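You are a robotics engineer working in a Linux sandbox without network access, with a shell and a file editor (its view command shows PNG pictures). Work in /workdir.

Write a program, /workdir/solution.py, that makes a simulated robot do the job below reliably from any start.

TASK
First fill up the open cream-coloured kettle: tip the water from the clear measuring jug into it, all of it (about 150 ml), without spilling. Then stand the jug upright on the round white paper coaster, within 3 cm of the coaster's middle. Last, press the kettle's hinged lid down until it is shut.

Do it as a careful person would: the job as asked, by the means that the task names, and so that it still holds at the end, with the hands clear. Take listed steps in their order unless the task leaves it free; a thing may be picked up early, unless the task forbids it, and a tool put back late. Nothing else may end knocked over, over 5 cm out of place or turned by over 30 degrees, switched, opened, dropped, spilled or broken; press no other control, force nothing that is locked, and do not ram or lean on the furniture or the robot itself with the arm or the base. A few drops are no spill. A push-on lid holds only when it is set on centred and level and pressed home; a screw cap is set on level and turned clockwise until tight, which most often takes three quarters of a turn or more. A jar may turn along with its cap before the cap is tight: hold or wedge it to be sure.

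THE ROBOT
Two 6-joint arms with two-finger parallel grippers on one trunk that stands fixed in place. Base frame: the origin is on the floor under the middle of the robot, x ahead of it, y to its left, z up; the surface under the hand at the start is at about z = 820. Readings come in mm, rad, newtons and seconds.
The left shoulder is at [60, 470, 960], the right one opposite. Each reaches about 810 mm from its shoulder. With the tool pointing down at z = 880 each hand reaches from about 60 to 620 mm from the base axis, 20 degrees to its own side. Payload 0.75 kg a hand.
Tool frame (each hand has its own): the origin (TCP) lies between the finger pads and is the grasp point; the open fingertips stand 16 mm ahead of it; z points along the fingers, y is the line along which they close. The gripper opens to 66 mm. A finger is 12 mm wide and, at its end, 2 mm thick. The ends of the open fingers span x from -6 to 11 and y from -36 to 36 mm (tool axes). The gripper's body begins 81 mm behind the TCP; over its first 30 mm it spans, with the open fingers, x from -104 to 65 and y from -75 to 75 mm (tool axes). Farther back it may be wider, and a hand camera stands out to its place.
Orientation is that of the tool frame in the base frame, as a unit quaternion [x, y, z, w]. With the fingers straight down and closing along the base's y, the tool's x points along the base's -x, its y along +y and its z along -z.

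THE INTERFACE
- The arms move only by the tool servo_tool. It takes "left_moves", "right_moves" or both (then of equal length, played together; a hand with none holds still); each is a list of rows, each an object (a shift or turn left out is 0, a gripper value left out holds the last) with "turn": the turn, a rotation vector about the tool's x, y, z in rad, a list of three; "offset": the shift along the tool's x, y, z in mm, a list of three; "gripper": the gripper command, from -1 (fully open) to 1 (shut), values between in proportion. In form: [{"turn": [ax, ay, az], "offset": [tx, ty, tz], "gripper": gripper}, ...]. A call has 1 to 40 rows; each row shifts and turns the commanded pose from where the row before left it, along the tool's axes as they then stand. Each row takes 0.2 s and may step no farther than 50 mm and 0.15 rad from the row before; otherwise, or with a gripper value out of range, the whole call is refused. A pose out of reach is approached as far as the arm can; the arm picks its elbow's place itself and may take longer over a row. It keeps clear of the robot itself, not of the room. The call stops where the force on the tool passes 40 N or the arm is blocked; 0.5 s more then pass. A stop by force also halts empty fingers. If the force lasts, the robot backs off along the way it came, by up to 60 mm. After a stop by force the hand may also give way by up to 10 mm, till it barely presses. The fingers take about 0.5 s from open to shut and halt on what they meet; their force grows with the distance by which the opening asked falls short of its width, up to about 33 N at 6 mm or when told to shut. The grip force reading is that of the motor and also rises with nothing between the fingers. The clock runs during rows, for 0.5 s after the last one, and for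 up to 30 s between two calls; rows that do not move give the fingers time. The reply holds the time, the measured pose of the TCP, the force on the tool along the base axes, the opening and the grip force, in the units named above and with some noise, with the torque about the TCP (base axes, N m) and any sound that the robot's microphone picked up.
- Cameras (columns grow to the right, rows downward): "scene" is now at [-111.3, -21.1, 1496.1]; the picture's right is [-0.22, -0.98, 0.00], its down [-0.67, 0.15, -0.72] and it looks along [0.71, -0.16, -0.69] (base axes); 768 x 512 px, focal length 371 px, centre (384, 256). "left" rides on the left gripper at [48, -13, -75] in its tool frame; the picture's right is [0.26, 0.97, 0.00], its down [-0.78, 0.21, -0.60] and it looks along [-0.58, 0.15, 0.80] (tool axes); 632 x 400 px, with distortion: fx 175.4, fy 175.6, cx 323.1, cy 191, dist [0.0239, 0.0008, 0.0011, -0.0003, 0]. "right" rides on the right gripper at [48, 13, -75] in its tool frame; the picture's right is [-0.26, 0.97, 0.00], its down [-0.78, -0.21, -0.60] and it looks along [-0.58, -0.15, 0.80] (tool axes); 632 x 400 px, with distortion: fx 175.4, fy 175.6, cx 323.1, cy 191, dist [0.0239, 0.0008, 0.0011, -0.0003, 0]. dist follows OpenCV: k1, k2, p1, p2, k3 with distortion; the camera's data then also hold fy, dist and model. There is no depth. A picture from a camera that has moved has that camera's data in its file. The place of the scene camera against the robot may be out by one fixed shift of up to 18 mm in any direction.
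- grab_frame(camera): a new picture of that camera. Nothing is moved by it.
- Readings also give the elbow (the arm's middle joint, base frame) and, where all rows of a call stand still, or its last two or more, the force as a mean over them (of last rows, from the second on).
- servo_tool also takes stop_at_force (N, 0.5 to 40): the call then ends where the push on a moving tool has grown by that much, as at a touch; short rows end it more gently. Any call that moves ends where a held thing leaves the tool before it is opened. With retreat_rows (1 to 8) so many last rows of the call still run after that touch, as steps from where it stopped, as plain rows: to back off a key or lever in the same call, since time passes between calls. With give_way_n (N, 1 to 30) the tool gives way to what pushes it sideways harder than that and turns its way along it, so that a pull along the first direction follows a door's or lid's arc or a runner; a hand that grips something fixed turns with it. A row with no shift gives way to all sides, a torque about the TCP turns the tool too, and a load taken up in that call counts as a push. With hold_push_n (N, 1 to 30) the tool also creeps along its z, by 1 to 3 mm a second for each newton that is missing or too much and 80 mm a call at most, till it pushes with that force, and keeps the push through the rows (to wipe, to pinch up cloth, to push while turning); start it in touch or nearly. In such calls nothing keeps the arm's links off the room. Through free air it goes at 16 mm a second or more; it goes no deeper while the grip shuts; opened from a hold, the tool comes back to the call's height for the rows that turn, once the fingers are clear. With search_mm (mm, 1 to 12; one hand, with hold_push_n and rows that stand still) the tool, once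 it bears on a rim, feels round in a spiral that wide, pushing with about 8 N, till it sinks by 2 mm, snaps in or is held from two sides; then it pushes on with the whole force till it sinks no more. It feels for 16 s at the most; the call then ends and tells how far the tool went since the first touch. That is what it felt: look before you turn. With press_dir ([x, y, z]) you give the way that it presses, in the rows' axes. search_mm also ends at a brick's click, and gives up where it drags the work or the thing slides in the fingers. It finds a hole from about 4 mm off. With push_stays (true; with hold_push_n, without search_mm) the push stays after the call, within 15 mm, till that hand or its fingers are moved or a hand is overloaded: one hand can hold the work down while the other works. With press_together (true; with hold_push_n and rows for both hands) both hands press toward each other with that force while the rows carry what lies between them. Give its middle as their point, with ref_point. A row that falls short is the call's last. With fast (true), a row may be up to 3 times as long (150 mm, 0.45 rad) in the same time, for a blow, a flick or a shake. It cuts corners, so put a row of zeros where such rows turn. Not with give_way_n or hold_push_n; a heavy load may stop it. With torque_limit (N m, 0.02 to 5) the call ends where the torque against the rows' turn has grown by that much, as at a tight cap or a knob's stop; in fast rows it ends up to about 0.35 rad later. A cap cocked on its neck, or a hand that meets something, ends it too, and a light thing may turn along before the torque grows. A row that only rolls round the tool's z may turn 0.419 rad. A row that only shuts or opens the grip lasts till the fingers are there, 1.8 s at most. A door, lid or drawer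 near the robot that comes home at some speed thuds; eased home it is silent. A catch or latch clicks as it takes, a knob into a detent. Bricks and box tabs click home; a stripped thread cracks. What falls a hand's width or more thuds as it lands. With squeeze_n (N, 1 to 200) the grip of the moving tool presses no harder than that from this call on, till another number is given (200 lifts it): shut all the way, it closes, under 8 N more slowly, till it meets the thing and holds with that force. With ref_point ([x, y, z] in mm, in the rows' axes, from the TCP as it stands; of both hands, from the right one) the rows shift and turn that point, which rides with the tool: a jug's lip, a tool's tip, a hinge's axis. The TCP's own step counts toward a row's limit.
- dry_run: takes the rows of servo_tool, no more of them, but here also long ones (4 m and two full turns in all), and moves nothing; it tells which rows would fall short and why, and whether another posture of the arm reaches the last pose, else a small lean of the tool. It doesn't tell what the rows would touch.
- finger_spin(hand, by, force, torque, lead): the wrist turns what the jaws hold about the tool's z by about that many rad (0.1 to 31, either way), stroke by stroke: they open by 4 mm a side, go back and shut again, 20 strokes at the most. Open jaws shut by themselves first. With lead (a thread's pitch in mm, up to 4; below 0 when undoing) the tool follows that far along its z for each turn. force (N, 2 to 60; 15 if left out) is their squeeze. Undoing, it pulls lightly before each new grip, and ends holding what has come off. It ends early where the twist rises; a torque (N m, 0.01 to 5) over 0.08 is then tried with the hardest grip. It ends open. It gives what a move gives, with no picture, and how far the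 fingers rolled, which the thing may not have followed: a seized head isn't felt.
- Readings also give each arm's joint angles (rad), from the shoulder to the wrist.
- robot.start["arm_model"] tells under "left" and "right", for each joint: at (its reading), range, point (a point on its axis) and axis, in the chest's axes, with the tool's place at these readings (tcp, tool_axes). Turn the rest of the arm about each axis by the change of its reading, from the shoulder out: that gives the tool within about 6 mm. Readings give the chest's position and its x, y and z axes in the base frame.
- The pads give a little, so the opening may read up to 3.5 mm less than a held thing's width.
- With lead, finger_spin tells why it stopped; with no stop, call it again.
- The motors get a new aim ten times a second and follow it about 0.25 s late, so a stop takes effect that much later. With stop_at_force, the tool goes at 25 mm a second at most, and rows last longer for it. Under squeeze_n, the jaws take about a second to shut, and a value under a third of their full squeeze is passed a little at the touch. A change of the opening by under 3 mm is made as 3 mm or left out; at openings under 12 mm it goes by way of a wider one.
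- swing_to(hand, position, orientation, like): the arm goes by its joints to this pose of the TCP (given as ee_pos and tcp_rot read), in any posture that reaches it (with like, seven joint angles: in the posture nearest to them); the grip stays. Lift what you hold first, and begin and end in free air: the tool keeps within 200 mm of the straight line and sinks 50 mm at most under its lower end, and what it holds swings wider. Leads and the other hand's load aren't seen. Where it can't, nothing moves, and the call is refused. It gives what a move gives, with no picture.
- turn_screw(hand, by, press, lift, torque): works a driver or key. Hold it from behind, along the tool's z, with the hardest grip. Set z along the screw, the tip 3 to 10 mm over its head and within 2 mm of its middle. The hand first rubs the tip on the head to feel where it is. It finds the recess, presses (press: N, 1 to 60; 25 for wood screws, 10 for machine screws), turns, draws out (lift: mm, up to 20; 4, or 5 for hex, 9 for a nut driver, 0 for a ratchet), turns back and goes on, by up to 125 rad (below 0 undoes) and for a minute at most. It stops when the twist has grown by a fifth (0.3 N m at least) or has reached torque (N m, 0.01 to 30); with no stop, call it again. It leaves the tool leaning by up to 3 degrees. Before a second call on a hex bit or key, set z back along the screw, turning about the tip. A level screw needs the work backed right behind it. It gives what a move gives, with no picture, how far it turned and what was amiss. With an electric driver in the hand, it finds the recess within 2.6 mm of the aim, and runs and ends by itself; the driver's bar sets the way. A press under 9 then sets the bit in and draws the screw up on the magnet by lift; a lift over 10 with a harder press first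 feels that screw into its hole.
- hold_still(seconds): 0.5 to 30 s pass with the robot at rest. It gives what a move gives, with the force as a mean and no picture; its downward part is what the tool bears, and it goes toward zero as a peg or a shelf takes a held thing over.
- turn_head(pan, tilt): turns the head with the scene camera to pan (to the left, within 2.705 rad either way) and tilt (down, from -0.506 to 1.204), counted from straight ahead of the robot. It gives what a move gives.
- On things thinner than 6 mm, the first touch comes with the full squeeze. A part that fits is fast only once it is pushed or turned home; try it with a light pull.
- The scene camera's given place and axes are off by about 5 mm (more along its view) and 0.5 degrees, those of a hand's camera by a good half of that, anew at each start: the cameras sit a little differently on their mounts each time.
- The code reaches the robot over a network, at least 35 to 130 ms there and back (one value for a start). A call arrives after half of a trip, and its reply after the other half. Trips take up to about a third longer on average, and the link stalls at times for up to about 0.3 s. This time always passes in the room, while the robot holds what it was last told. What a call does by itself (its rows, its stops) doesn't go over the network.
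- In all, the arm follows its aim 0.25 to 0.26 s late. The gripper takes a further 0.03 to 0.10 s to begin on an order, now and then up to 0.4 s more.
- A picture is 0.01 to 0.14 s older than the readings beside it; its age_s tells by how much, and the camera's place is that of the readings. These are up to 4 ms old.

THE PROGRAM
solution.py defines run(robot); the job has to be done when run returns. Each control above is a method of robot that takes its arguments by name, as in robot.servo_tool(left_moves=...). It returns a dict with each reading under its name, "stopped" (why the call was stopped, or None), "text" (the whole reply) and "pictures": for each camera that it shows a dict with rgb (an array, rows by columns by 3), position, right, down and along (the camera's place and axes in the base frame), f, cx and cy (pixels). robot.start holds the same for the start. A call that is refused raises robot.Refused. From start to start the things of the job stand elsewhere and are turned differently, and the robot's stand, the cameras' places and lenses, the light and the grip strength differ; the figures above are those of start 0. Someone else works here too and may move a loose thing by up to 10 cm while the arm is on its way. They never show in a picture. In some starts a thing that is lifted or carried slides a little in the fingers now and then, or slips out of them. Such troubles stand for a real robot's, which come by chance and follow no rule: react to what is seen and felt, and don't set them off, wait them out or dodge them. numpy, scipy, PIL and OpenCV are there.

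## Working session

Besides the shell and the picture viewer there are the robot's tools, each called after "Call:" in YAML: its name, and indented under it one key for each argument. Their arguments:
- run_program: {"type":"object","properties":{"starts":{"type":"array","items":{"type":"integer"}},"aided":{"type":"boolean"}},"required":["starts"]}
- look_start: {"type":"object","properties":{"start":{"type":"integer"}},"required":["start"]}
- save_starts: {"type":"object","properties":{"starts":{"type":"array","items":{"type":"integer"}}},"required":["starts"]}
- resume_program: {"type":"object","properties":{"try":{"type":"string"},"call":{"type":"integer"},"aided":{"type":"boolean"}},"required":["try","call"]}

Start 0 reads:
clock: 0.0
left_ee_pos: [300.0, 469.9, 1157.9]
left_tcp_rot: [0.0, 1.0, 0.001, -0.004]
left_contact_force: [-0.1, 0.4, -0.5]
left_torque: [-0.01, -0.02, -0.02]
left_grip_width: 66.1
left_finger_force: 0.2
left_joint angles: [0.002, -0.337, 0.0, 1.587, -0.002, 1.901, 0.0]
left_elbow: [16.9, 469.9, 1263.1]
right_ee_pos: [300.3, -469.8, 1158.6]
right_tcp_rot: [0.001, 1.0, 0.0, -0.003]
right_contact_force: [-0.8, 0.0, 0.1]
right_torque: [-0.01, -0.04, 0.03]
right_grip_width: 66.1
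right_finger_force: 0.0
right_joint angles: [0.002, -0.337, 0.0, 1.583, 0.0, 1.901, 0.002]
right_elbow: [16.8, -470.0, 1263.0]
chest position: [0.0, 0.0, 960.0]
chest axes: [[1.0, 0.0, 0.0], [0.0, 1.0, 0.0], [0.0, 0.0, 1.0]]
head pan, tilt: [-0.218, 0.763]
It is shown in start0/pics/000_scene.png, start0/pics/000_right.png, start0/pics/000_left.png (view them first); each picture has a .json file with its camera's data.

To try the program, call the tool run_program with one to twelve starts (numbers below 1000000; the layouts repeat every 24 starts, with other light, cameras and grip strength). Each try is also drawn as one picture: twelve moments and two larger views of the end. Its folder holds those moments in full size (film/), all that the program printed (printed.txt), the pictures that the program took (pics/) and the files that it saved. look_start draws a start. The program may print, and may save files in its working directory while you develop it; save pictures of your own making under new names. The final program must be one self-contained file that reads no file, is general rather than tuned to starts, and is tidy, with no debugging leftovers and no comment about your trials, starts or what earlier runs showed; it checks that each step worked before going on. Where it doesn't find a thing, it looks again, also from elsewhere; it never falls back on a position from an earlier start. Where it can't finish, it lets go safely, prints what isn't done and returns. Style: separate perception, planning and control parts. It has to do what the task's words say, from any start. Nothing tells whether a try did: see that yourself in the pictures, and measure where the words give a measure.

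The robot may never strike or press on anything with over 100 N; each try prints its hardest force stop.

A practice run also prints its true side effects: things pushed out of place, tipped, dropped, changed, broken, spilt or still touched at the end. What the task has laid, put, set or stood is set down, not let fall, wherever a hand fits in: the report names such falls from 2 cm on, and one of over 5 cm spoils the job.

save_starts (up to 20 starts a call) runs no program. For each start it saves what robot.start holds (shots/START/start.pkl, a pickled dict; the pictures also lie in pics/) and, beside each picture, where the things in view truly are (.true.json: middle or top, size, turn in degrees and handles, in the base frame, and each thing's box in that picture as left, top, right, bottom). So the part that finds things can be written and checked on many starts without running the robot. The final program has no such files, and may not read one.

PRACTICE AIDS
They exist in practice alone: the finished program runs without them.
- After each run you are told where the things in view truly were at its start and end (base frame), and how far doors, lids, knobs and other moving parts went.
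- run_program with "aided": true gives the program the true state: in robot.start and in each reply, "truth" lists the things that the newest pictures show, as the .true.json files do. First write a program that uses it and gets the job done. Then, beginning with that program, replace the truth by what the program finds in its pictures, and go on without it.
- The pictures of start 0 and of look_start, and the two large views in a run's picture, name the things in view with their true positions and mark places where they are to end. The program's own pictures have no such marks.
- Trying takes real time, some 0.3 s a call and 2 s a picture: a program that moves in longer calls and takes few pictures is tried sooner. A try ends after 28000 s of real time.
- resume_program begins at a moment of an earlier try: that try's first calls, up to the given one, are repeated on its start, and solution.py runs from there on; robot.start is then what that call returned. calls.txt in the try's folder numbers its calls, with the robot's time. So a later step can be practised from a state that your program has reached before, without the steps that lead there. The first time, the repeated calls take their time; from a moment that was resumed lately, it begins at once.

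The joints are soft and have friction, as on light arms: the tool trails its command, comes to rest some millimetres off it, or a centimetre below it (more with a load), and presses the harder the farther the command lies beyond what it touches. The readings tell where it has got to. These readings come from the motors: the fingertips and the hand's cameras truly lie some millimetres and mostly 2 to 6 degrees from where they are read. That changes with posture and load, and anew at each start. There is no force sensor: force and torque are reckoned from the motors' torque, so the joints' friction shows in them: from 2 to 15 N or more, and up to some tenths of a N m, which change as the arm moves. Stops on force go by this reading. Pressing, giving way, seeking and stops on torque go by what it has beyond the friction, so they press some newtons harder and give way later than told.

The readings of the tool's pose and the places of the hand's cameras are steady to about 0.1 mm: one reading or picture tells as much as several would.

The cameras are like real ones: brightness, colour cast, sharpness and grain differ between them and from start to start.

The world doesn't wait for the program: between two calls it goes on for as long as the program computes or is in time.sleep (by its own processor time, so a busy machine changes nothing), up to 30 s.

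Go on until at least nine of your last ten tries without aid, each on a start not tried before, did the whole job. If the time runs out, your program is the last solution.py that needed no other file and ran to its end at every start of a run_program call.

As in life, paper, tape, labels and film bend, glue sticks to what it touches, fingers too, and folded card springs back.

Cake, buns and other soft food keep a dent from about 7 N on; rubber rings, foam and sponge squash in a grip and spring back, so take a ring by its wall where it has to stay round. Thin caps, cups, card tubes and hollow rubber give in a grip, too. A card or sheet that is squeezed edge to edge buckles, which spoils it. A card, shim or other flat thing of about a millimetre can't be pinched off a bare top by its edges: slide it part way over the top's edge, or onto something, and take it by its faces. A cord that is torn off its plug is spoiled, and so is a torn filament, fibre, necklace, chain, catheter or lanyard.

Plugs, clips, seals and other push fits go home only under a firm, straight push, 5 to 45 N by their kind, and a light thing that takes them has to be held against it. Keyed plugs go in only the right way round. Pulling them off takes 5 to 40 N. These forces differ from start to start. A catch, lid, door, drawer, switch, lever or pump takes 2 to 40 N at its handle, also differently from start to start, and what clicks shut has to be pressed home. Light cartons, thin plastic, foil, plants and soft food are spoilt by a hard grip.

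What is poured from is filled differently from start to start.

```bash
cd /workdir; ls -laR . | head -50; cat start0/pics/*.json; nproc; free -g; python3 -c "import numpy, scipy, cv2, PIL; print(numpy.__version__, scipy.__version__, cv2.__version__, PIL.__version__)"; pip list 2>/dev/null
```

```text
.:
total 16
drwxr-xr-x  4 agent agent 4096 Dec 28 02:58 .
drwxr-xr-x 22 root  root  4096 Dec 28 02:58 ..
drwxr-xr-x  2 agent agent 4096 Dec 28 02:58 pics
drwxr-xr-x  3 agent agent 4096 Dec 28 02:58 start0

./pics:
total 8
drwxr-xr-x 2 agent agent 4096 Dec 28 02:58 .
drwxr-xr-x 4 agent agent 4096 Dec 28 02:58 ..

./start0:
total 12
drwxr-xr-x 3 agent agent 4096 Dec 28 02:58 .
drwxr-xr-x 4 agent agent 4096 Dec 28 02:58 ..
drwxr-xr-x 2 agent agent 4096 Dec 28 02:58 pics

./start0/pics:
total 1144
drwxr-xr-x 2 agent agent   4096 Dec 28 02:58 .
drwxr-xr-x 3 agent agent   4096 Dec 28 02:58 ..
-rw-r--r-- 1 agent agent    274 Jan  1  1970 000_left.json
-rw-r--r-- 1 agent agent 330303 Jan  1  1970 000_left.png
-rw-r--r-- 1 agent agent    277 Jan  1  1970 000_right.json
-rw-r--r-- 1 agent agent 298323 Jan  1  1970 000_right.png
-rw-r--r-- 1 agent agent    198 Jan  1  1970 000_scene.json
-rw-r--r-- 1 agent agent 518536 Jan  1  1970 000_scene.png
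{"position": [252.2, 456.0, 1232.8], "right": [-0.2554, 0.9669, 0.0049], "down": [0.7813, 0.2034, 0.5901], "along": [0.5695, 0.1545, -0.8074], "f": 175.4, "cx": 323.1, "cy": 191.0, "fy": 175.6, "dist": [0.0239, 0.0008, 0.0011, -0.0003, 0], "model": "radial", "age_s": 0.116}{"position": [252.6, -456.9, 1234.0], "right": [0.2591, 0.9658, -0.0009], "down": [0.7792, -0.2084, 0.5912], "along": [0.5708, -0.1539, -0.8066], "f": 175.4, "cx": 323.1, "cy": 191.0, "fy": 175.6, "dist": [0.0239, 0.0008, 0.0011, -0.0003, 0], "model": "radial", "age_s": 0.119}{"position": [-111.3, -21.1, 1496.1], "right": [-0.2157, -0.9764, 0.0], "down": [-0.6741, 0.1489, -0.7234], "along": [0.7064, -0.1561, -0.6904], "f": 371.2, "cx": 384.0, "cy": 256.0, "age_s": 0.098}2
               total        used        free      shared  buff/cache   available
Mem:               3           0           3           0           0           3
Swap:              0           0           0
2.3.5 1.16.1 4.12.0 12.3.0
```

View /workdir/start0/pics/000_scene.png

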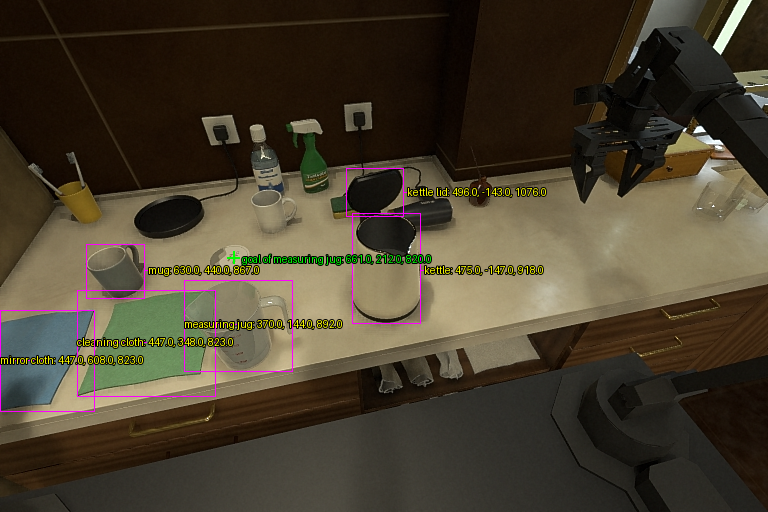

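View /workdir/start0/pics/000_right.png

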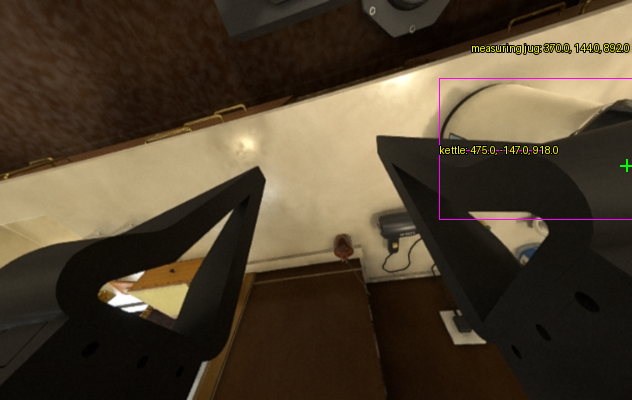

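View /workdir/start0/pics/000_left.png

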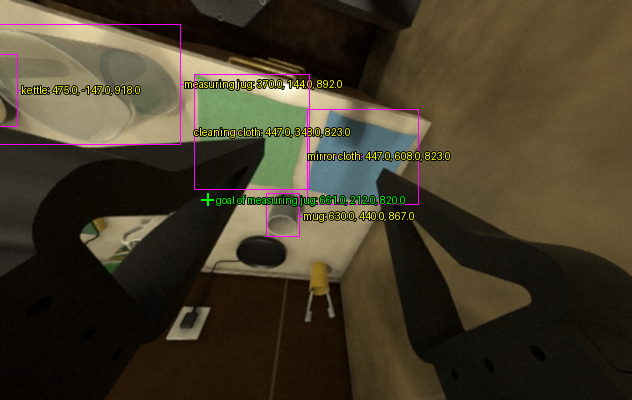

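Call:
save_starts:
  starts: [0,1,2,3,4,5,6,7,8,9,10,11,12,13,14,15,16,17,18,19]

```text
shots/0: start.pkl, pics/000_scene.true.json, pics/000_right.true.json, pics/000_left.true.json
shots/1: start.pkl, pics/000_scene.true.json, pics/000_right.true.json, pics/000_left.true.json
shots/2: start.pkl, pics/000_scene.true.json, pics/000_right.true.json, pics/000_left.true.json
shots/3: start.pkl, pics/000_scene.true.json, pics/000_right.true.json, pics/000_left.true.json
shots/4: start.pkl, pics/000_scene.true.json, pics/000_right.true.json, pics/000_left.true.json
shots/5: start.pkl, pics/000_scene.true.json, pics/000_right.true.json, pics/000_left.true.json
shots/6: start.pkl, pics/000_scene.true.json, pics/000_right.true.json, pics/000_left.true.json
shots/7: start.pkl, pics/000_scene.true.json, pics/000_right.true.json, pics/000_left.true.json
shots/8: start.pkl, pics/000_scene.true.json, pics/000_right.true.json, pics/000_left.true.json
shots/9: start.pkl, pics/000_scene.true.json, pics/000_right.true.json, pics/000_left.true.json
shots/10: start.pkl, pics/000_scene.true.json, pics/000_right.true.json, pics/000_left.true.json
shots/11: start.pkl, pics/000_scene.true.json, pics/000_right.true.json, pics/000_left.true.json
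shots/12: start.pkl, pics/000_scene.true.json, pics/000_right.true.json, pics/000_left.true.json
shots/13: start.pkl, pics/000_scene.true.json, pics/000_right.true.json, pics/000_left.true.json
shots/14: start.pkl, pics/000_scene.true.json, pics/000_right.true.json, pics/000_left.true.json
shots/15: start.pkl, pics/000_scene.true.json, pics/000_right.true.json, pics/000_left.true.json
shots/16: start.pkl, pics/000_scene.true.json, pics/000_right.true.json, pics/000_left.true.json
shots/17: start.pkl, pics/000_scene.true.json, pics/000_right.true.json, pics/000_left.true.json
shots/18: start.pkl, pics/000_scene.true.json, pics/000_right.true.json, pics/000_left.true.json
shots/19: start.pkl, pics/000_scene.true.json, pics/000_right.true.json, pics/000_left.true.json
```

```bash
cd /workdir; ls -la shots/0 shots/0/pics; cat shots/0/pics/000_scene.true.json; echo; python3 -c "
import pickle
d=pickle.load(open('shots/0/start.pkl','rb'))
for k,v in d.items():
    if k=='pictures':
        for c,p in v.items(): print(c,{kk:(vv.shape if kk=='rgb' else vv) for kk,vv in p.items()})
    else: print(k,':',v)
"
```

```text
shots/0:
total 2652
drwxr-xr-x  3 agent agent    4096 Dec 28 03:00 .
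drwxr-xr-x 22 agent agent    4096 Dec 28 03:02 ..
drwxr-xr-x  2 agent agent    4096 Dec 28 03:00 pics
-rw-r--r--  1 agent agent 2701406 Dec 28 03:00 start.pkl

shots/0/pics:
total 1192
drwxr-xr-x 2 agent agent   4096 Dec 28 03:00 .
drwxr-xr-x 3 agent agent   4096 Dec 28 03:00 ..
-rw-r--r-- 1 agent agent    274 Jan  1  1970 000_left.json
-rw-r--r-- 1 agent agent 339769 Jan  1  1970 000_left.png
-rw-r--r-- 1 agent agent   1622 Jan  1  1970 000_left.true.json
-rw-r--r-- 1 agent agent    277 Jan  1  1970 000_right.json
-rw-r--r-- 1 agent agent 310872 Jan  1  1970 000_right.png
-rw-r--r-- 1 agent agent   1536 Jan  1  1970 000_right.true.json
-rw-r--r-- 1 agent agent    198 Jan  1  1970 000_scene.json
-rw-r--r-- 1 agent agent 532829 Jan  1  1970 000_scene.png
-rw-r--r-- 1 agent agent   1650 Jan  1  1970 000_scene.true.json
{"time_s": 0.0, "things": [{"name": "measuring jug", "centre": [370.0, 144.0, 892.0], "size": [173.0, 120.0, 145.0], "yaw": -90.0, "tilt": 0, "foot_top_z": [820.0, 965.0], "handles": [[370.0, 64.0, 900.0]], "box": [184, 280, 292, 371]}, {"name": "kettle", "centre": [475.0, -147.0, 918.0], "size": [219.0, 156.0, 196.0], "yaw": 11.0, "tilt": 0, "foot_top_z": [820.0, 1016.0], "handles": [[567.0, -130.0, 933.0]], "box": [352, 213, 420, 323]}, {"name": "right coaster", "top": [661.0, 212.0, 820.0], "size": [96.0, 96.0], "yaw": -172.0}, {"name": "kettle lid", "centre": [496.0, -143.0, 1076.0], "handles": [[517.0, -139.0, 1096.0]], "moves": "turns", "axis": [-0.19, 0.98, 0.0], "pivot": [504.0, -142.0, 1019.0], "now": 81.8, "shut_open": [0.0, 82.0], "box": [346, 168, 403, 216]}, {"name": "cleaning cloth", "centre": [447.0, 348.0, 823.0], "corners": [[557.0, 456.0, 823.0], [337.0, 463.0, 823.0], [331.0, 245.0, 823.0], [551.0, 238.0, 823.0]], "top_z": 825.0, "own_corners":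 [[337.0, 463.0, 823.0], [331.0, 245.0, 823.0], [551.0, 238.0, 823.0], [557.0, 456.0, 823.0]], "lies_open": 1.0, "box": [77, 290, 215, 396]}, {"name": "mirror cloth", "centre": [447.0, 608.0, 823.0], "corners": [[557.0, 715.0, 823.0], [337.0, 723.0, 823.0], [330.0, 506.0, 823.0], [550.0, 498.0, 823.0]], "top_z": 825.0, "own_corners": [[337.0, 723.0, 823.0], [330.0, 506.0, 823.0], [550.0, 498.0, 823.0], [557.0, 715.0, 823.0]], "lies_open": 1.0, "box": [0, 310, 94, 411]}, {"name": "mug", "centre": [630.0, 440.0, 867.0], "size": [116.0, 78.0, 95.0], "yaw": -20.0, "tilt": 0, "foot_top_z": [820.0, 915.0], "handles": [[680.0, 422.0, 875.0]], "box": [86, 244, 144, 298]}]}
stopped : None
text : clock: 0.0
left_ee_pos: [300.0, 469.9, 1157.9]
left_tcp_rot: [0.0, 1.0, 0.001, -0.004]
left_contact_force: [-0.1, 0.4, -0.5]
left_torque: [-0.01, -0.02, -0.02]
left_grip_width: 66.1
left_finger_force: 0.2
left_joint angles: [0.002, -0.337, 0.0, 1.587, -0.002, 1.901, 0.0]
left_elbow: [16.9, 469.9, 1263.1]
right_ee_pos: [300.3, -469.8, 1158.6]
right_tcp_rot: [0.001, 1.0, 0.0, -0.003]
right_contact_force: [-0.8, 0.0, 0.1]
right_torque: [-0.01, -0.04, 0.03]
right_grip_width: 66.1
right_finger_force: 0.0
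right_joint angles: [0.002, -0.337, 0.0, 1.583, 0.0, 1.901, 0.002]
right_elbow: [16.8, -470.0, 1263.0]
chest position: [0.0, 0.0, 960.0]
chest axes: [[1.0, 0.0, 0.0], [0.0, 1.0, 0.0], [0.0, 0.0, 1.0]]
head pan, tilt: [-0.218, 0.763]
clock : 0.0
left_ee_pos : [300.0, 469.9, 1157.9]
left_tcp_rot : [0.0, 1.0, 0.001, -0.004]
left_contact_force : [-0.1, 0.4, -0.5]
left_torque : [-0.01, -0.02, -0.02]
left_grip_width : 66.1
left_finger_force : 0.2
left_joint angles : [0.002, -0.337, 0.0, 1.587, -0.002, 1.901, 0.0]
left_elbow : [16.9, 469.9, 1263.1]
right_ee_pos : [300.3, -469.8, 1158.6]
right_tcp_rot : [0.001, 1.0, 0.0, -0.003]
right_contact_force : [-0.8, 0.0, 0.1]
right_torque : [-0.01, -0.04, 0.03]
right_grip_width : 66.1
right_finger_force : 0.0
right_joint angles : [0.002, -0.337, 0.0, 1.583, 0.0, 1.901, 0.002]
right_elbow : [16.8, -470.0, 1263.0]
chest position : [0.0, 0.0, 960.0]
chest axes : [[1.0, 0.0, 0.0], [0.0, 1.0, 0.0], [0.0, 0.0, 1.0]]
head pan, tilt : [-0.218, 0.763]
scene {'position': array([-111.3,  -21.1, 1496.1]), 'right': array([-0.2157, -0.9764,  0.    ]), 'down': array([-0.6741,  0.1489, -0.7234]), 'along': array([ 0.7064, -0.1561, -0.6904]), 'f': 371.2, 'cx': 384.0, 'cy': 256.0, 'age_s': 0.098, 'rgb': (512, 768, 3)}
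right {'position': array([ 252.6, -456.9, 1234. ]), 'right': array([ 2.591e-01,  9.658e-01, -9.000e-04]), 'down': array([ 0.7792, -0.2084,  0.5912]), 'along': array([ 0.5708, -0.1539, -0.8066]), 'f': 175.4, 'cx': 323.1, 'cy': 191.0, 'fy': 175.6, 'dist': array([ 0.0239,  0.0008,  0.0011, -0.0003,  0.    ]), 'model': 'radial', 'age_s': 0.119, 'rgb': (400, 632, 3)}
left {'position': array([ 252.2,  456. , 1232.8]), 'right': array([-0.2554,  0.9669,  0.0049]), 'down': array([0.7813, 0.2034, 0.5901]), 'along': array([ 0.5695,  0.1545, -0.8074]), 'f': 175.4, 'cx': 323.1, 'cy': 191.0, 'fy': 175.6, 'dist': array([ 0.0239,  0.0008,  0.0011, -0.0003,  0.    ]), 'model': 'radial', 'age_s': 0.116, 'rgb': (400, 632, 3)}
arm_model : {'left': {'at': [0.00122, -0.33667, 0.0, 1.58616, -0.0014, 1.90066, 0.00087], 'range': [[-3.05433, 3.05433], [-1.81514, 1.22173], [0.0, 0.0], [0.03491, 3.10669], [-3.05433, 3.05433], [-1.8326, 2.19911], [-3.05433, 3.05433]], 'point': [[60.0, 470.0, -48.0], [60.0, 470.0, 0.0], [60.0, 470.0, 0.0], [17.1, 470.1, 302.8], [206.9, 469.8, 366.0], [301.7, 469.7, 397.6], [300.9, 469.8, 292.8]], 'axis': [[0.0, 0.0, -1.0], [0.0012, 1.0, 0.0], [0.0, 0.0, 0.0], [0.0012, 1.0, 0.0], [-0.9488, 0.0012, -0.3158], [0.0008, 1.0, 0.0014], [0.0085, -0.0014, 1.0]], 'slides': [False, False, False, False, False, False, False], 'tcp': [300.1, 470.0, 197.8], 'tool_axes': [[-1.0, -0.0008, 0.0077], [-0.0008, 1.0, 0.0014], [-0.0077, 0.0014, -1.0]]}, 'right': {'at': [0.00105, -0.3365, 0.0, 1.58354, -0.00052, 1.90101, 0.00175], 'range': [[-3.05433, 3.05433], [-1.81514, 1.22173], [0.0, 0.0], [0.03491, 3.10669], [-3.05433, 3.05433], [-1.8326, 2.19911], [-3.05433, 3.05433]], 'point': [[60.0, -470.0, -48.1], [60.0, -470.0, 0.0], [60.0, -470.0, 0.0], [17.1, -470.0, 302.8], [206.7, -469.9, 366.5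], [301.5, -469.8, 398.3], [300.9, -469.8, 293.5]], 'axis': [[0.0, 0.0, 1.0], [-0.001, 1.0, 0.0], [0.0, 0.0, 0.0], [-0.001, 1.0, 0.0], [0.948, 0.0009, 0.3182], [-0.0008, 1.0, -0.0005], [-0.0063, -0.0005, -1.0]], 'slides': [False, False, False, False, False, False, False], 'tcp': [300.4, -469.9, 198.5], 'tool_axes': [[-1.0, 0.0017, 0.0055], [0.0017, 1.0, -0.0005], [-0.0055, -0.0005, -1.0]]}}
```

Call:
save_starts:
  starts: [20,21,22,23,24,25,26,27,28,29,30,31,32,33,34,35,36,37,38,39]

```text
shots/20: start.pkl, pics/000_scene.true.json, pics/000_right.true.json, pics/000_left.true.json
shots/21: start.pkl, pics/000_scene.true.json, pics/000_right.true.json, pics/000_left.true.json
shots/22: start.pkl, pics/000_scene.true.json, pics/000_right.true.json, pics/000_left.true.json
shots/23: start.pkl, pics/000_scene.true.json, pics/000_right.true.json, pics/000_left.true.json
shots/24: start.pkl, pics/000_scene.true.json, pics/000_right.true.json, pics/000_left.true.json
shots/25: start.pkl, pics/000_scene.true.json, pics/000_right.true.json, pics/000_left.true.json
shots/26: start.pkl, pics/000_scene.true.json, pics/000_right.true.json, pics/000_left.true.json
shots/27: start.pkl, pics/000_scene.true.json, pics/000_right.true.json, pics/000_left.true.json
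shots/28: start.pkl, pics/000_scene.true.json, pics/000_right.true.json, pics/000_left.true.json
shots/29: start.pkl, pics/000_scene.true.json, pics/000_right.true.json, pics/000_left.true.json
shots/30: start.pkl, pics/000_scene.true.json, pics/000_right.true.json, pics/000_left.true.json
shots/31: start.pkl, pics/000_scene.true.json, pics/000_right.true.json, pics/000_left.true.json
shots/32: start.pkl, pics/000_scene.true.json, pics/000_right.true.json, pics/000_left.true.json
shots/33: start.pkl, pics/000_scene.true.json, pics/000_right.true.json, pics/000_left.true.json
shots/34: start.pkl, pics/000_scene.true.json, pics/000_right.true.json, pics/000_left.true.json
shots/35: start.pkl, pics/000_scene.true.json, pics/000_right.true.json, pics/000_left.true.json
shots/36: start.pkl, pics/000_scene.true.json, pics/000_right.true.json, pics/000_left.true.json
shots/37: start.pkl, pics/000_scene.true.json, pics/000_right.true.json, pics/000_left.true.json
shots/38: start.pkl, pics/000_scene.true.json, pics/000_right.true.json, pics/000_left.true.json
shots/39: start.pkl, pics/000_scene.true.json, pics/000_right.true.json, pics/000_left.true.json
```

```bash
cd /workdir; mkdir -p dev; cat > dev/summ.py <<'E'
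import json,pickle,sys,glob,os
import numpy as np
for s in sorted(int(x) for x in os.listdir('shots')):
    d=pickle.load(open(f'shots/{s}/start.pkl','rb'))
    t=json.load(open(f'shots/{s}/pics/000_scene.true.json'))['things']
    T={x['name']:x for x in t}
    j=T.get('measuring jug');k=T.get('kettle');l=T.get('kettle lid')
    c=[x for x in t if 'coaster' in x['name']]
    print(s,'jug',j and (j['centre'],j['size'],j['yaw'],j['foot_top_z'],j['handles']),'\n   ket',k and (k['centre'],k['size'],k['yaw'],k['foot_top_z']),'lid',l and (l['pivot'],l['now']),'\n   co',[(x['name'],x['top'],x['size']) for x in c],[x['name'] for x in t if x['name'] not in('measuring jug','kettle','kettle lid') and 'coaster' not in x['name']], d['head pan, tilt'],d['pictures']['scene']['position'],d['pictures']['scene']['f'], d['left_ee_pos'])
E
python3 dev/summ.py
```

```text
0 jug ([370.0, 144.0, 892.0], [173.0, 120.0, 145.0], -90.0, [820.0, 965.0], [[370.0, 64.0, 900.0]]) 
   ket ([475.0, -147.0, 918.0], [219.0, 156.0, 196.0], 11.0, [820.0, 1016.0]) lid ([504.0, -142.0, 1019.0], 81.8) 
   co [('right coaster', [661.0, 212.0, 820.0], [96.0, 96.0])] ['cleaning cloth', 'mirror cloth', 'mug'] [-0.218, 0.763] [-111.3  -21.1 1496.1] 371.2 [300.0, 469.9, 1157.9]
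1 jug ([467.0, 21.0, 892.0], [173.0, 120.0, 145.0], -90.0, [820.0, 965.0], [[467.0, -59.0, 900.0]]) 
   ket ([489.0, -226.0, 918.0], [219.0, 156.0, 196.0], 104.0, [820.0, 1016.0]) lid ([482.0, -196.0, 1019.0], 81.8) 
   co [('right coaster', [716.0, 202.0, 820.0], [96.0, 96.0])] ['mirror cloth', 'cleaning cloth', 'mug'] [-0.298, 0.803] [-115.8  -28.1 1492.2] 372.1 [300.4, 469.9, 1158.0]
2 jug ([270.0, 165.0, 892.0], [173.0, 120.0, 145.0], -90.0, [820.0, 965.0], [[270.0, 85.0, 900.0]]) 
   ket ([377.0, -82.0, 918.0], [219.0, 156.0, 196.0], 19.0, [820.0, 1016.0]) lid ([405.0, -72.0, 1019.0], 81.8) 
   co [('right coaster', [479.0, 226.0, 820.0], [96.0, 96.0])] ['cleaning cloth', 'mug', 'mirror cloth', 'spent reed'] [-0.164, 0.84] [-115.1  -15.1 1488.6] 385.8 [300.3, 470.1, 1158.3]
3 jug ([337.0, 170.0, 892.0], [173.0, 120.0, 145.0], -90.0, [820.0, 965.0], [[337.0, 90.0, 900.0]]) 
   ket ([377.0, -73.0, 918.0], [219.0, 156.0, 196.0], -72.0, [820.0, 1016.0]) lid ([386.0, -102.0, 1019.0], 81.8) 
   co [('right coaster', [585.0, 259.0, 820.0], [96.0, 96.0])] ['cleaning cloth', 'mug', 'mirror cloth', 'spent reed'] [0.22, 0.873] [-118.4   19.8 1485.6] 331.6 [300.2, 469.6, 1158.2]
4 jug ([361.0, 112.0, 892.0], [173.0, 120.0, 145.0], -90.0, [820.0, 965.0], [[361.0, 32.0, 900.0]]) 
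   ket ([407.0, -145.0, 918.0], [219.0, 156.0, 196.0], 44.0, [820.0, 1016.0]) lid ([428.0, -125.0, 1019.0], 81.8) 
   co [('right coaster', [662.0, 180.0, 820.0], [96.0, 96.0])] ['cleaning cloth', 'mirror cloth', 'mug'] [-0.157, 0.838] [-115.   -14.6 1488.8] 347.9 [300.3, 470.5, 1158.4]
5 jug ([379.0, 81.0, 892.0], [173.0, 120.0, 145.0], -90.0, [820.0, 965.0], [[379.0, 1.0, 900.0]]) 
   ket ([390.0, -161.0, 918.0], [219.0, 156.0, 196.0], -64.0, [820.0, 1016.0]) lid ([403.0, -188.0, 1019.0], 81.8) 
   co [('right coaster', [596.0, 175.0, 820.0], [96.0, 96.0])] ['mirror cloth', 'cleaning cloth', 'kettle switch', 'mug'] [-0.026, 0.78] [-110.2   -2.5 1494.3] 385.2 [300.0, 469.6, 1158.3]
6 jug ([423.0, 180.0, 892.0], [173.0, 120.0, 145.0], -90.0, [820.0, 965.0], [[423.0, 100.0, 900.0]]) 
   ket ([373.0, -79.0, 918.0], [219.0, 156.0, 196.0], -47.0, [820.0, 1016.0]) lid ([393.0, -101.0, 1019.0], 81.8) 
   co [] ['cleaning cloth', 'mirror cloth', 'mug', 'kettle switch'] [0.201, 0.962] [-124.3   16.8 1477.8] 321.4 [300.1, 470.7, 1158.2]
7 jug ([325.0, 31.0, 892.0], [173.0, 120.0, 145.0], -90.0, [820.0, 965.0], [[325.0, -49.0, 900.0]]) 
   ket ([516.0, -170.0, 918.0], [219.0, 156.0, 196.0], 3.0, [820.0, 1016.0]) lid ([546.0, -169.0, 1019.0], 81.8) 
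   co [('right coaster', [571.0, 193.0, 820.0], [96.0, 96.0])] ['make-up mirror arm', 'mirror cloth', 'cleaning cloth', 'make-up mirror', 'mug'] [0.065, 0.71] [-106.4    6.5 1501.2] 301.9 [300.4, 469.8, 1158.0]
8 jug ([329.0, 121.0, 892.0], [173.0, 120.0, 145.0], -90.0, [820.0, 965.0], [[329.0, 41.0, 900.0]]) 
   ket ([447.0, -123.0, 918.0], [219.0, 156.0, 196.0], -105.0, [820.0, 1016.0]) lid ([439.0, -152.0, 1019.0], 81.8) 
   co [('right coaster', [542.0, 169.0, 820.0], [96.0, 96.0])] ['cleaning cloth', 'mirror cloth', 'mug'] [-0.332, 0.812] [-117.3  -30.9 1491.2] 288.6 [300.1, 470.2, 1158.7]
9 jug ([404.0, 164.0, 892.0], [173.0, 120.0, 145.0], -90.0, [820.0, 965.0], [[404.0, 84.0, 900.0]]) 
   ket ([342.0, -118.0, 918.0], [219.0, 156.0, 196.0], -50.0, [820.0, 1016.0]) lid ([362.0, -141.0, 1019.0], 81.8) 
   co [('right coaster', [566.0, 258.0, 820.0], [96.0, 96.0])] ['cleaning cloth', 'mug', 'mirror cloth', 'kettle switch', 'spent reed'] [0.136, 0.915] [-120.    11.9 1481.8] 351.1 [300.5, 469.9, 1157.5]
10 jug ([407.0, 104.0, 892.0], [173.0, 120.0, 145.0], -90.0, [820.0, 965.0], [[407.0, 24.0, 900.0]]) 
   ket ([493.0, -148.0, 918.0], [219.0, 156.0, 196.0], 0.0, [820.0, 1016.0]) lid ([524.0, -148.0, 1019.0], 81.8) 
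   co [] ['make-up mirror arm', 'cleaning cloth', 'mirror cloth', 'mug', 'kettle switch', 'make-up mirror'] [0.014, 0.724] [-1.0690e+02  1.4000e+00  1.4998e+03] 375.4 [300.3, 470.2, 1158.2]
11 jug ([285.0, 65.0, 892.0], [173.0, 120.0, 145.0], -90.0, [820.0, 965.0], [[285.0, -15.0, 900.0]]) 
   ket ([306.0, -190.0, 918.0], [219.0, 156.0, 196.0], -5.0, [820.0, 1016.0]) lid ([336.0, -192.0, 1019.0], 81.8) 
   co [('right coaster', [555.0, 167.0, 820.0], [96.0, 96.0])] ['mirror cloth', 'kettle switch', 'mug', 'cleaning cloth', 'spent reed', 'hair dryer'] [0.0, 0.899] [-118.    -0.  1483.2] 323.3 [300.1, 470.2, 1158.4]
12 jug ([452.0, 130.0, 892.0], [173.0, 120.0, 145.0], -90.0, [820.0, 965.0], [[452.0, 50.0, 900.0]]) 
   ket ([543.0, -237.0, 918.0], [219.0, 156.0, 196.0], -49.0, [820.0, 1016.0]) lid ([563.0, -259.0, 1019.0], 81.8) 
   co [('right coaster', [735.0, 217.0, 820.0], [96.0, 96.0])] ['make-up mirror arm', 'kettle switch', 'cleaning cloth', 'mirror cloth'] [-0.07, 0.798] [-111.5   -6.7 1492.6] 323.8 [300.1, 469.9, 1157.6]
13 jug ([447.0, 196.0, 892.0], [173.0, 120.0, 145.0], -90.0, [820.0, 965.0], [[447.0, 116.0, 900.0]]) 
   ket ([473.0, -65.0, 918.0], [219.0, 156.0, 196.0], 98.0, [820.0, 1016.0]) lid ([469.0, -35.0, 1019.0], 81.8) 
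   co [('right coaster', [611.0, 250.0, 820.0], [96.0, 96.0])] ['cleaning cloth'] [0.042, 0.822] [-112.8    4.  1490.2] 395.6 [300.4, 469.9, 1157.7]
14 jug ([519.0, 83.0, 892.0], [173.0, 120.0, 145.0], -90.0, [820.0, 965.0], [[519.0, 3.0, 900.0]]) 
   ket ([355.0, -161.0, 918.0], [219.0, 156.0, 196.0], -115.0, [820.0, 1016.0]) lid ([342.0, -189.0, 1019.0], 81.8) 
   co [('right coaster', [664.0, 221.0, 820.0], [96.0, 96.0])] ['make-up mirror arm', 'cleaning cloth', 'mirror cloth', 'mug', 'make-up mirror'] [0.066, 0.737] [-107.8    6.6 1498.6] 342.5 [300.5, 470.2, 1158.2]
15 jug ([310.0, 208.0, 892.0], [173.0, 120.0, 145.0], -90.0, [820.0, 965.0], [[310.0, 128.0, 900.0]]) 
   ket ([374.0, -128.0, 918.0], [219.0, 156.0, 196.0], -60.0, [820.0, 1016.0]) lid ([389.0, -154.0, 1019.0], 81.8) 
   co [('right coaster', [595.0, 344.0, 820.0], [96.0, 96.0])] ['cleaning cloth', 'make-up mirror arm', 'mug', 'kettle switch', 'mirror cloth'] [0.197, 0.798] [-113.    18.7 1492.7] 318.0 [300.2, 469.9, 1158.6]
16 jug ([300.0, 146.0, 892.0], [173.0, 120.0, 145.0], -90.0, [820.0, 965.0], [[300.0, 66.0, 900.0]]) 
   ket ([416.0, -77.0, 918.0], [219.0, 156.0, 196.0], 97.0, [820.0, 1016.0]) lid ([412.0, -47.0, 1019.0], 81.8) 
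   co [('right coaster', [624.0, 272.0, 820.0], [96.0, 96.0])] ['cleaning cloth', 'mug', 'mirror cloth', 'spent reed'] [-0.131, 0.874] [-117.   -11.8 1485.5] 343.9 [300.6, 470.4, 1157.9]
17 jug ([324.0, 157.0, 892.0], [173.0, 120.0, 145.0], -90.0, [820.0, 965.0], [[324.0, 77.0, 900.0]]) 
   ket ([394.0, -77.0, 918.0], [219.0, 156.0, 196.0], -56.0, [820.0, 1016.0]) lid ([411.0, -102.0, 1019.0], 81.8) 
   co [('right coaster', [495.0, 175.0, 820.0], [96.0, 96.0])] ['cleaning cloth', 'mug', 'mirror cloth', 'spent reed', 'kettle switch'] [0.045, 0.831] [-113.4    4.2 1489.6] 398.0 [300.4, 469.9, 1157.5]
18 jug ([422.0, 127.0, 892.0], [173.0, 120.0, 145.0], -90.0, [820.0, 965.0], [[422.0, 47.0, 900.0]]) 
   ket ([358.0, -115.0, 918.0], [219.0, 156.0, 196.0], -61.0, [820.0, 1016.0]) lid ([373.0, -141.0, 1019.0], 81.8) 
   co [('right coaster', [570.0, 162.0, 820.0], [96.0, 96.0])] ['cleaning cloth', 'mirror cloth', 'mug', 'kettle switch'] [-0.18, 0.833] [-115.   -16.7 1489.3] 295.7 [300.1, 469.7, 1157.5]
19 jug ([492.0, 191.0, 892.0], [173.0, 120.0, 145.0], -90.0, [820.0, 965.0], [[492.0, 111.0, 900.0]]) 
   ket ([456.0, -77.0, 918.0], [219.0, 156.0, 196.0], 131.0, [820.0, 1016.0]) lid ([437.0, -54.0, 1019.0], 81.8) 
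   co [] ['cleaning cloth', 'mirror cloth', 'mug'] [-0.176, 0.778] [-111.5  -16.9 1494.4] 363.8 [300.8, 470.3, 1158.3]
20 jug ([369.0, 184.0, 892.0], [173.0, 120.0, 145.0], -90.0, [820.0, 965.0], [[369.0, 104.0, 900.0]]) 
   ket ([386.0, -123.0, 918.0], [219.0, 156.0, 196.0], -15.0, [820.0, 1016.0]) lid ([415.0, -131.0, 1019.0], 81.8) 
   co [('right coaster', [602.0, 335.0, 820.0], [96.0, 96.0])] ['cleaning cloth', 'mug', 'mirror cloth', 'kettle switch', 'spent reed'] [-0.016, 0.913] [-1.191e+02 -1.400e+00  1.482e+03] 376.2 [300.2, 470.4, 1158.2]
21 jug ([490.0, 100.0, 892.0], [173.0, 120.0, 145.0], -90.0, [820.0, 965.0], [[490.0, 20.0, 900.0]]) 
   ket ([419.0, -171.0, 918.0], [219.0, 156.0, 196.0], 45.0, [820.0, 1016.0]) lid ([440.0, -149.0, 1019.0], 81.8) 
   co [('right coaster', [625.0, 280.0, 820.0], [96.0, 96.0])] ['make-up mirror arm', 'cleaning cloth', 'mirror cloth', 'mug', 'make-up mirror'] [0.012, 0.649] [-1.0300e+02  1.4000e+00  1.5074e+03] 319.6 [300.6, 470.6, 1158.4]
22 jug ([277.0, 132.0, 892.0], [173.0, 120.0, 145.0], -90.0, [820.0, 965.0], [[277.0, 52.0, 900.0]]) 
   ket ([403.0, -117.0, 918.0], [219.0, 156.0, 196.0], 75.0, [820.0, 1016.0]) lid ([411.0, -88.0, 1019.0], 81.8) 
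   co [('right coaster', [482.0, 206.0, 820.0], [96.0, 96.0])] ['make-up mirror arm', 'cleaning cloth', 'mug', 'mirror cloth', 'spent reed'] [0.155, 0.88] [-117.7   13.9 1485.1] 315.7 [300.3, 469.6, 1158.3]
23 jug ([407.0, 139.0, 892.0], [173.0, 120.0, 145.0], -90.0, [820.0, 965.0], [[407.0, 59.0, 900.0]]) 
   ket ([390.0, -128.0, 918.0], [219.0, 156.0, 196.0], 109.0, [820.0, 1016.0]) lid ([380.0, -100.0, 1019.0], 81.8) 
   co [] ['cleaning cloth', 'mirror cloth', 'mug'] [-0.147, 0.869] [-116.9  -13.4 1485.8] 398.7 [300.7, 470.2, 1158.4]
24 jug ([370.0, 144.0, 892.0], [173.0, 120.0, 145.0], -90.0, [820.0, 965.0], [[370.0, 64.0, 900.0]]) 
   ket ([475.0, -147.0, 918.0], [219.0, 156.0, 196.0], 11.0, [820.0, 1016.0]) lid ([504.0, -142.0, 1019.0], 81.8) 
   co [('right coaster', [661.0, 212.0, 820.0], [96.0, 96.0])] ['make-up mirror arm', 'cleaning cloth', 'mirror cloth', 'mug', 'make-up mirror'] [-0.112, 0.688] [-105.6  -11.4 1503.5] 291.8 [300.2, 469.9, 1158.1]
25 jug ([467.0, 21.0, 892.0], [173.0, 120.0, 145.0], -90.0, [820.0, 965.0], [[467.0, -59.0, 900.0]]) 
   ket ([489.0, -226.0, 918.0], [219.0, 156.0, 196.0], 104.0, [820.0, 1016.0]) lid ([482.0, -196.0, 1019.0], 81.8) 
   co [('right coaster', [716.0, 202.0, 820.0], [96.0, 96.0])] ['make-up mirror arm', 'mirror cloth', 'cleaning cloth', 'mug'] [0.007, 0.763] [-1.0900e+02  6.0000e-01  1.4961e+03] 397.3 [300.5, 470.1, 1157.9]
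26 jug ([270.0, 165.0, 892.0], [173.0, 120.0, 145.0], -90.0, [820.0, 965.0], [[270.0, 85.0, 900.0]]) 
   ket ([377.0, -82.0, 918.0], [219.0, 156.0, 196.0], 19.0, [820.0, 1016.0]) lid ([405.0, -72.0, 1019.0], 81.8) 
   co [('right coaster', [479.0, 226.0, 820.0], [96.0, 96.0])] ['cleaning cloth', 'mug', 'mirror cloth', 'spent reed'] [0.103, 0.892] [-117.9    9.3 1483.9] 362.6 [300.2, 469.8, 1158.0]
27 jug ([337.0, 170.0, 892.0], [173.0, 120.0, 145.0], -90.0, [820.0, 965.0], [[337.0, 90.0, 900.0]]) 
   ket ([377.0, -73.0, 918.0], [219.0, 156.0, 196.0], -72.0, [820.0, 1016.0]) lid ([386.0, -102.0, 1019.0], 81.8) 
   co [('right coaster', [585.0, 259.0, 820.0], [96.0, 96.0])] ['cleaning cloth', 'mug', 'mirror cloth', 'spent reed'] [-0.227, 0.845] [-116.6  -20.9 1488.2] 327.2 [300.5, 469.6, 1158.0]
28 jug ([361.0, 112.0, 892.0], [173.0, 120.0, 145.0], -90.0, [820.0, 965.0], [[361.0, 32.0, 900.0]]) 
   ket ([407.0, -145.0, 918.0], [219.0, 156.0, 196.0], 44.0, [820.0, 1016.0]) lid ([428.0, -125.0, 1019.0], 81.8) 
   co [('right coaster', [662.0, 180.0, 820.0], [96.0, 96.0])] ['cleaning cloth', 'mirror cloth', 'mug'] [-0.113, 0.792] [-111.5  -10.9 1493.2] 369.2 [300.3, 470.7, 1158.3]
29 jug ([379.0, 81.0, 892.0], [173.0, 120.0, 145.0], -90.0, [820.0, 965.0], [[379.0, 1.0, 900.0]]) 
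   ket ([390.0, -161.0, 918.0], [219.0, 156.0, 196.0], -64.0, [820.0, 1016.0]) lid ([403.0, -188.0, 1019.0], 81.8) 
   co [('right coaster', [596.0, 175.0, 820.0], [96.0, 96.0])] ['mirror cloth', 'cleaning cloth', 'kettle switch', 'mug'] [-0.342, 0.805] [-117.1  -32.  1491.9] 377.7 [299.9, 469.6, 1158.2]
30 jug ([423.0, 180.0, 892.0], [173.0, 120.0, 145.0], -90.0, [820.0, 965.0], [[423.0, 100.0, 900.0]]) 
   ket ([373.0, -79.0, 918.0], [219.0, 156.0, 196.0], -47.0, [820.0, 1016.0]) lid ([393.0, -101.0, 1019.0], 81.8) 
   co [('right coaster', [594.0, 316.0, 820.0], [96.0, 96.0])] ['cleaning cloth', 'mirror cloth', 'mug', 'kettle switch'] [-0.054, 0.892] [-117.7   -4.8 1483.8] 399.4 [300.6, 470.7, 1158.9]
31 jug ([325.0, 31.0, 892.0], [173.0, 120.0, 145.0], -90.0, [820.0, 965.0], [[325.0, -49.0, 900.0]]) 
   ket ([516.0, -170.0, 918.0], [219.0, 156.0, 196.0], 3.0, [820.0, 1016.0]) lid ([546.0, -169.0, 1019.0], 81.8) 
   co [('right coaster', [571.0, 193.0, 820.0], [96.0, 96.0])] ['make-up mirror arm', 'mirror cloth', 'cleaning cloth', 'make-up mirror', 'mug'] [-0.021, 0.724] [-106.9   -2.1 1499.8] 298.2 [300.6, 469.8, 1157.8]
32 jug ([329.0, 121.0, 892.0], [173.0, 120.0, 145.0], -90.0, [820.0, 965.0], [[329.0, 41.0, 900.0]]) 
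   ket ([447.0, -123.0, 918.0], [219.0, 156.0, 196.0], -105.0, [820.0, 1016.0]) lid ([439.0, -152.0, 1019.0], 81.8) 
   co [('right coaster', [542.0, 169.0, 820.0], [96.0, 96.0])] ['cleaning cloth', 'mirror cloth', 'mug'] [-0.159, 0.822] [-113.8  -14.9 1490.4] 291.9 [300.0, 470.3, 1158.6]
33 jug ([404.0, 164.0, 892.0], [173.0, 120.0, 145.0], -90.0, [820.0, 965.0], [[404.0, 84.0, 900.0]]) 
   ket ([342.0, -118.0, 918.0], [219.0, 156.0, 196.0], -50.0, [820.0, 1016.0]) lid ([362.0, -141.0, 1019.0], 81.8) 
   co [] ['cleaning cloth', 'mug', 'mirror cloth', 'kettle switch', 'spent reed'] [-0.019, 0.944] [-121.4   -1.6 1479.3] 358.4 [300.5, 469.9, 1157.7]
34 jug ([407.0, 104.0, 892.0], [173.0, 120.0, 145.0], -90.0, [820.0, 965.0], [[407.0, 24.0, 900.0]]) 
   ket ([493.0, -148.0, 918.0], [219.0, 156.0, 196.0], 0.0, [820.0, 1016.0]) lid ([524.0, -148.0, 1019.0], 81.8) 
   co [] ['cleaning cloth', 'mirror cloth', 'mug', 'kettle switch'] [-0.29, 0.834] [-117.4  -26.7 1489.1] 355.3 [300.2, 470.2, 1158.4]
35 jug ([285.0, 65.0, 892.0], [173.0, 120.0, 145.0], -90.0, [820.0, 965.0], [[285.0, -15.0, 900.0]]) 
   ket ([306.0, -190.0, 918.0], [219.0, 156.0, 196.0], -5.0, [820.0, 1016.0]) lid ([336.0, -193.0, 1019.0], 81.8) 
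   co [('right coaster', [555.0, 167.0, 820.0], [96.0, 96.0])] ['mirror cloth', 'mug', 'cleaning cloth', 'kettle switch'] [-0.089, 1.012] [-126.9   -7.1 1473.8] 307.0 [300.4, 470.1, 1158.1]
36 jug ([452.0, 130.0, 892.0], [173.0, 120.0, 145.0], -90.0, [820.0, 965.0], [[452.0, 50.0, 900.0]]) 
   ket ([543.0, -237.0, 918.0], [219.0, 156.0, 196.0], -49.0, [820.0, 1016.0]) lid ([562.0, -259.0, 1019.0], 81.8) 
   co [('right coaster', [735.0, 217.0, 820.0], [96.0, 96.0])] ['make-up mirror arm', 'cleaning cloth', 'mirror cloth', 'kettle switch'] [0.023, 0.813] [-112.1    2.2 1491.2] 348.5 [300.4, 470.1, 1157.5]
37 jug ([447.0, 196.0, 892.0], [173.0, 120.0, 145.0], -90.0, [820.0, 965.0], [[447.0, 116.0, 900.0]]) 
   ket ([473.0, -65.0, 918.0], [219.0, 156.0, 196.0], 98.0, [820.0, 1016.0]) lid ([469.0, -35.0, 1019.0], 81.8) 
   co [] ['cleaning cloth'] [-0.105, 0.754] [-109.1  -10.3 1496.9] 392.0 [300.5, 469.8, 1157.6]
38 jug ([519.0, 83.0, 892.0], [173.0, 120.0, 145.0], -90.0, [820.0, 965.0], [[519.0, 3.0, 900.0]]) 
   ket ([355.0, -161.0, 918.0], [219.0, 156.0, 196.0], -115.0, [820.0, 1016.0]) lid ([342.0, -189.0, 1019.0], 81.8) 
   co [('right coaster', [664.0, 221.0, 820.0], [96.0, 96.0])] ['make-up mirror arm', 'cleaning cloth', 'mirror cloth', 'mug', 'make-up mirror'] [0.014, 0.766] [-1.0930e+02  1.4000e+00  1.4957e+03] 318.3 [300.5, 470.3, 1158.5]
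39 jug ([310.0, 208.0, 892.0], [173.0, 120.0, 145.0], -90.0, [820.0, 965.0], [[310.0, 128.0, 900.0]]) 
   ket ([374.0, -128.0, 918.0], [219.0, 156.0, 196.0], -60.0, [820.0, 1016.0]) lid ([389.0, -154.0, 1019.0], 81.8) 
   co [('right coaster', [595.0, 344.0, 820.0], [96.0, 96.0])] ['cleaning cloth', 'mug', 'kettle switch', 'mirror cloth'] [-0.07, 0.778] [-110.3   -6.7 1494.5] 365.1 [300.2, 470.0, 1158.4]
```

```bash
cd /workdir; cat > dev/mont.py <<'E'
import pickle,sys,cv2,numpy as np
def mont(ims,cols):
    h=max(i.shape[0] for i in ims);w=max(i.shape[1] for i in ims)
    rows=(len(ims)+cols-1)//cols
    M=np.zeros((rows*h,cols*w,3),np.uint8)
    for n,i in enumerate(ims):
        M[n//cols*h:n//cols*h+i.shape[0],n%cols*w:n%cols*w+i.shape[1]]=i
    return M
if __name__=='__main__':
    out=sys.argv[1];ims=[]
    for s in sys.argv[2:]:
        im=pickle.load(open(f'shots/{s}/start.pkl','rb'))['pictures']['scene']['rgb'][:,:,::-1].copy()
        cv2.putText(im,s,(5,25),0,0.9,(0,255,255),2);ims.append(im)
    cv2.imwrite(out,mont(ims,2))
E
python3 dev/mont.py dev/m1.png 1 2 3 4 5 6; python3 dev/mont.py dev/m2.png 7 8 9 10 11 12; python3 dev/mont.py dev/m3.png 13 14 15 16 17 18;python3 dev/mont.py dev/m4.png 19 20 21 22 23 24
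```

```text
(no output)
```

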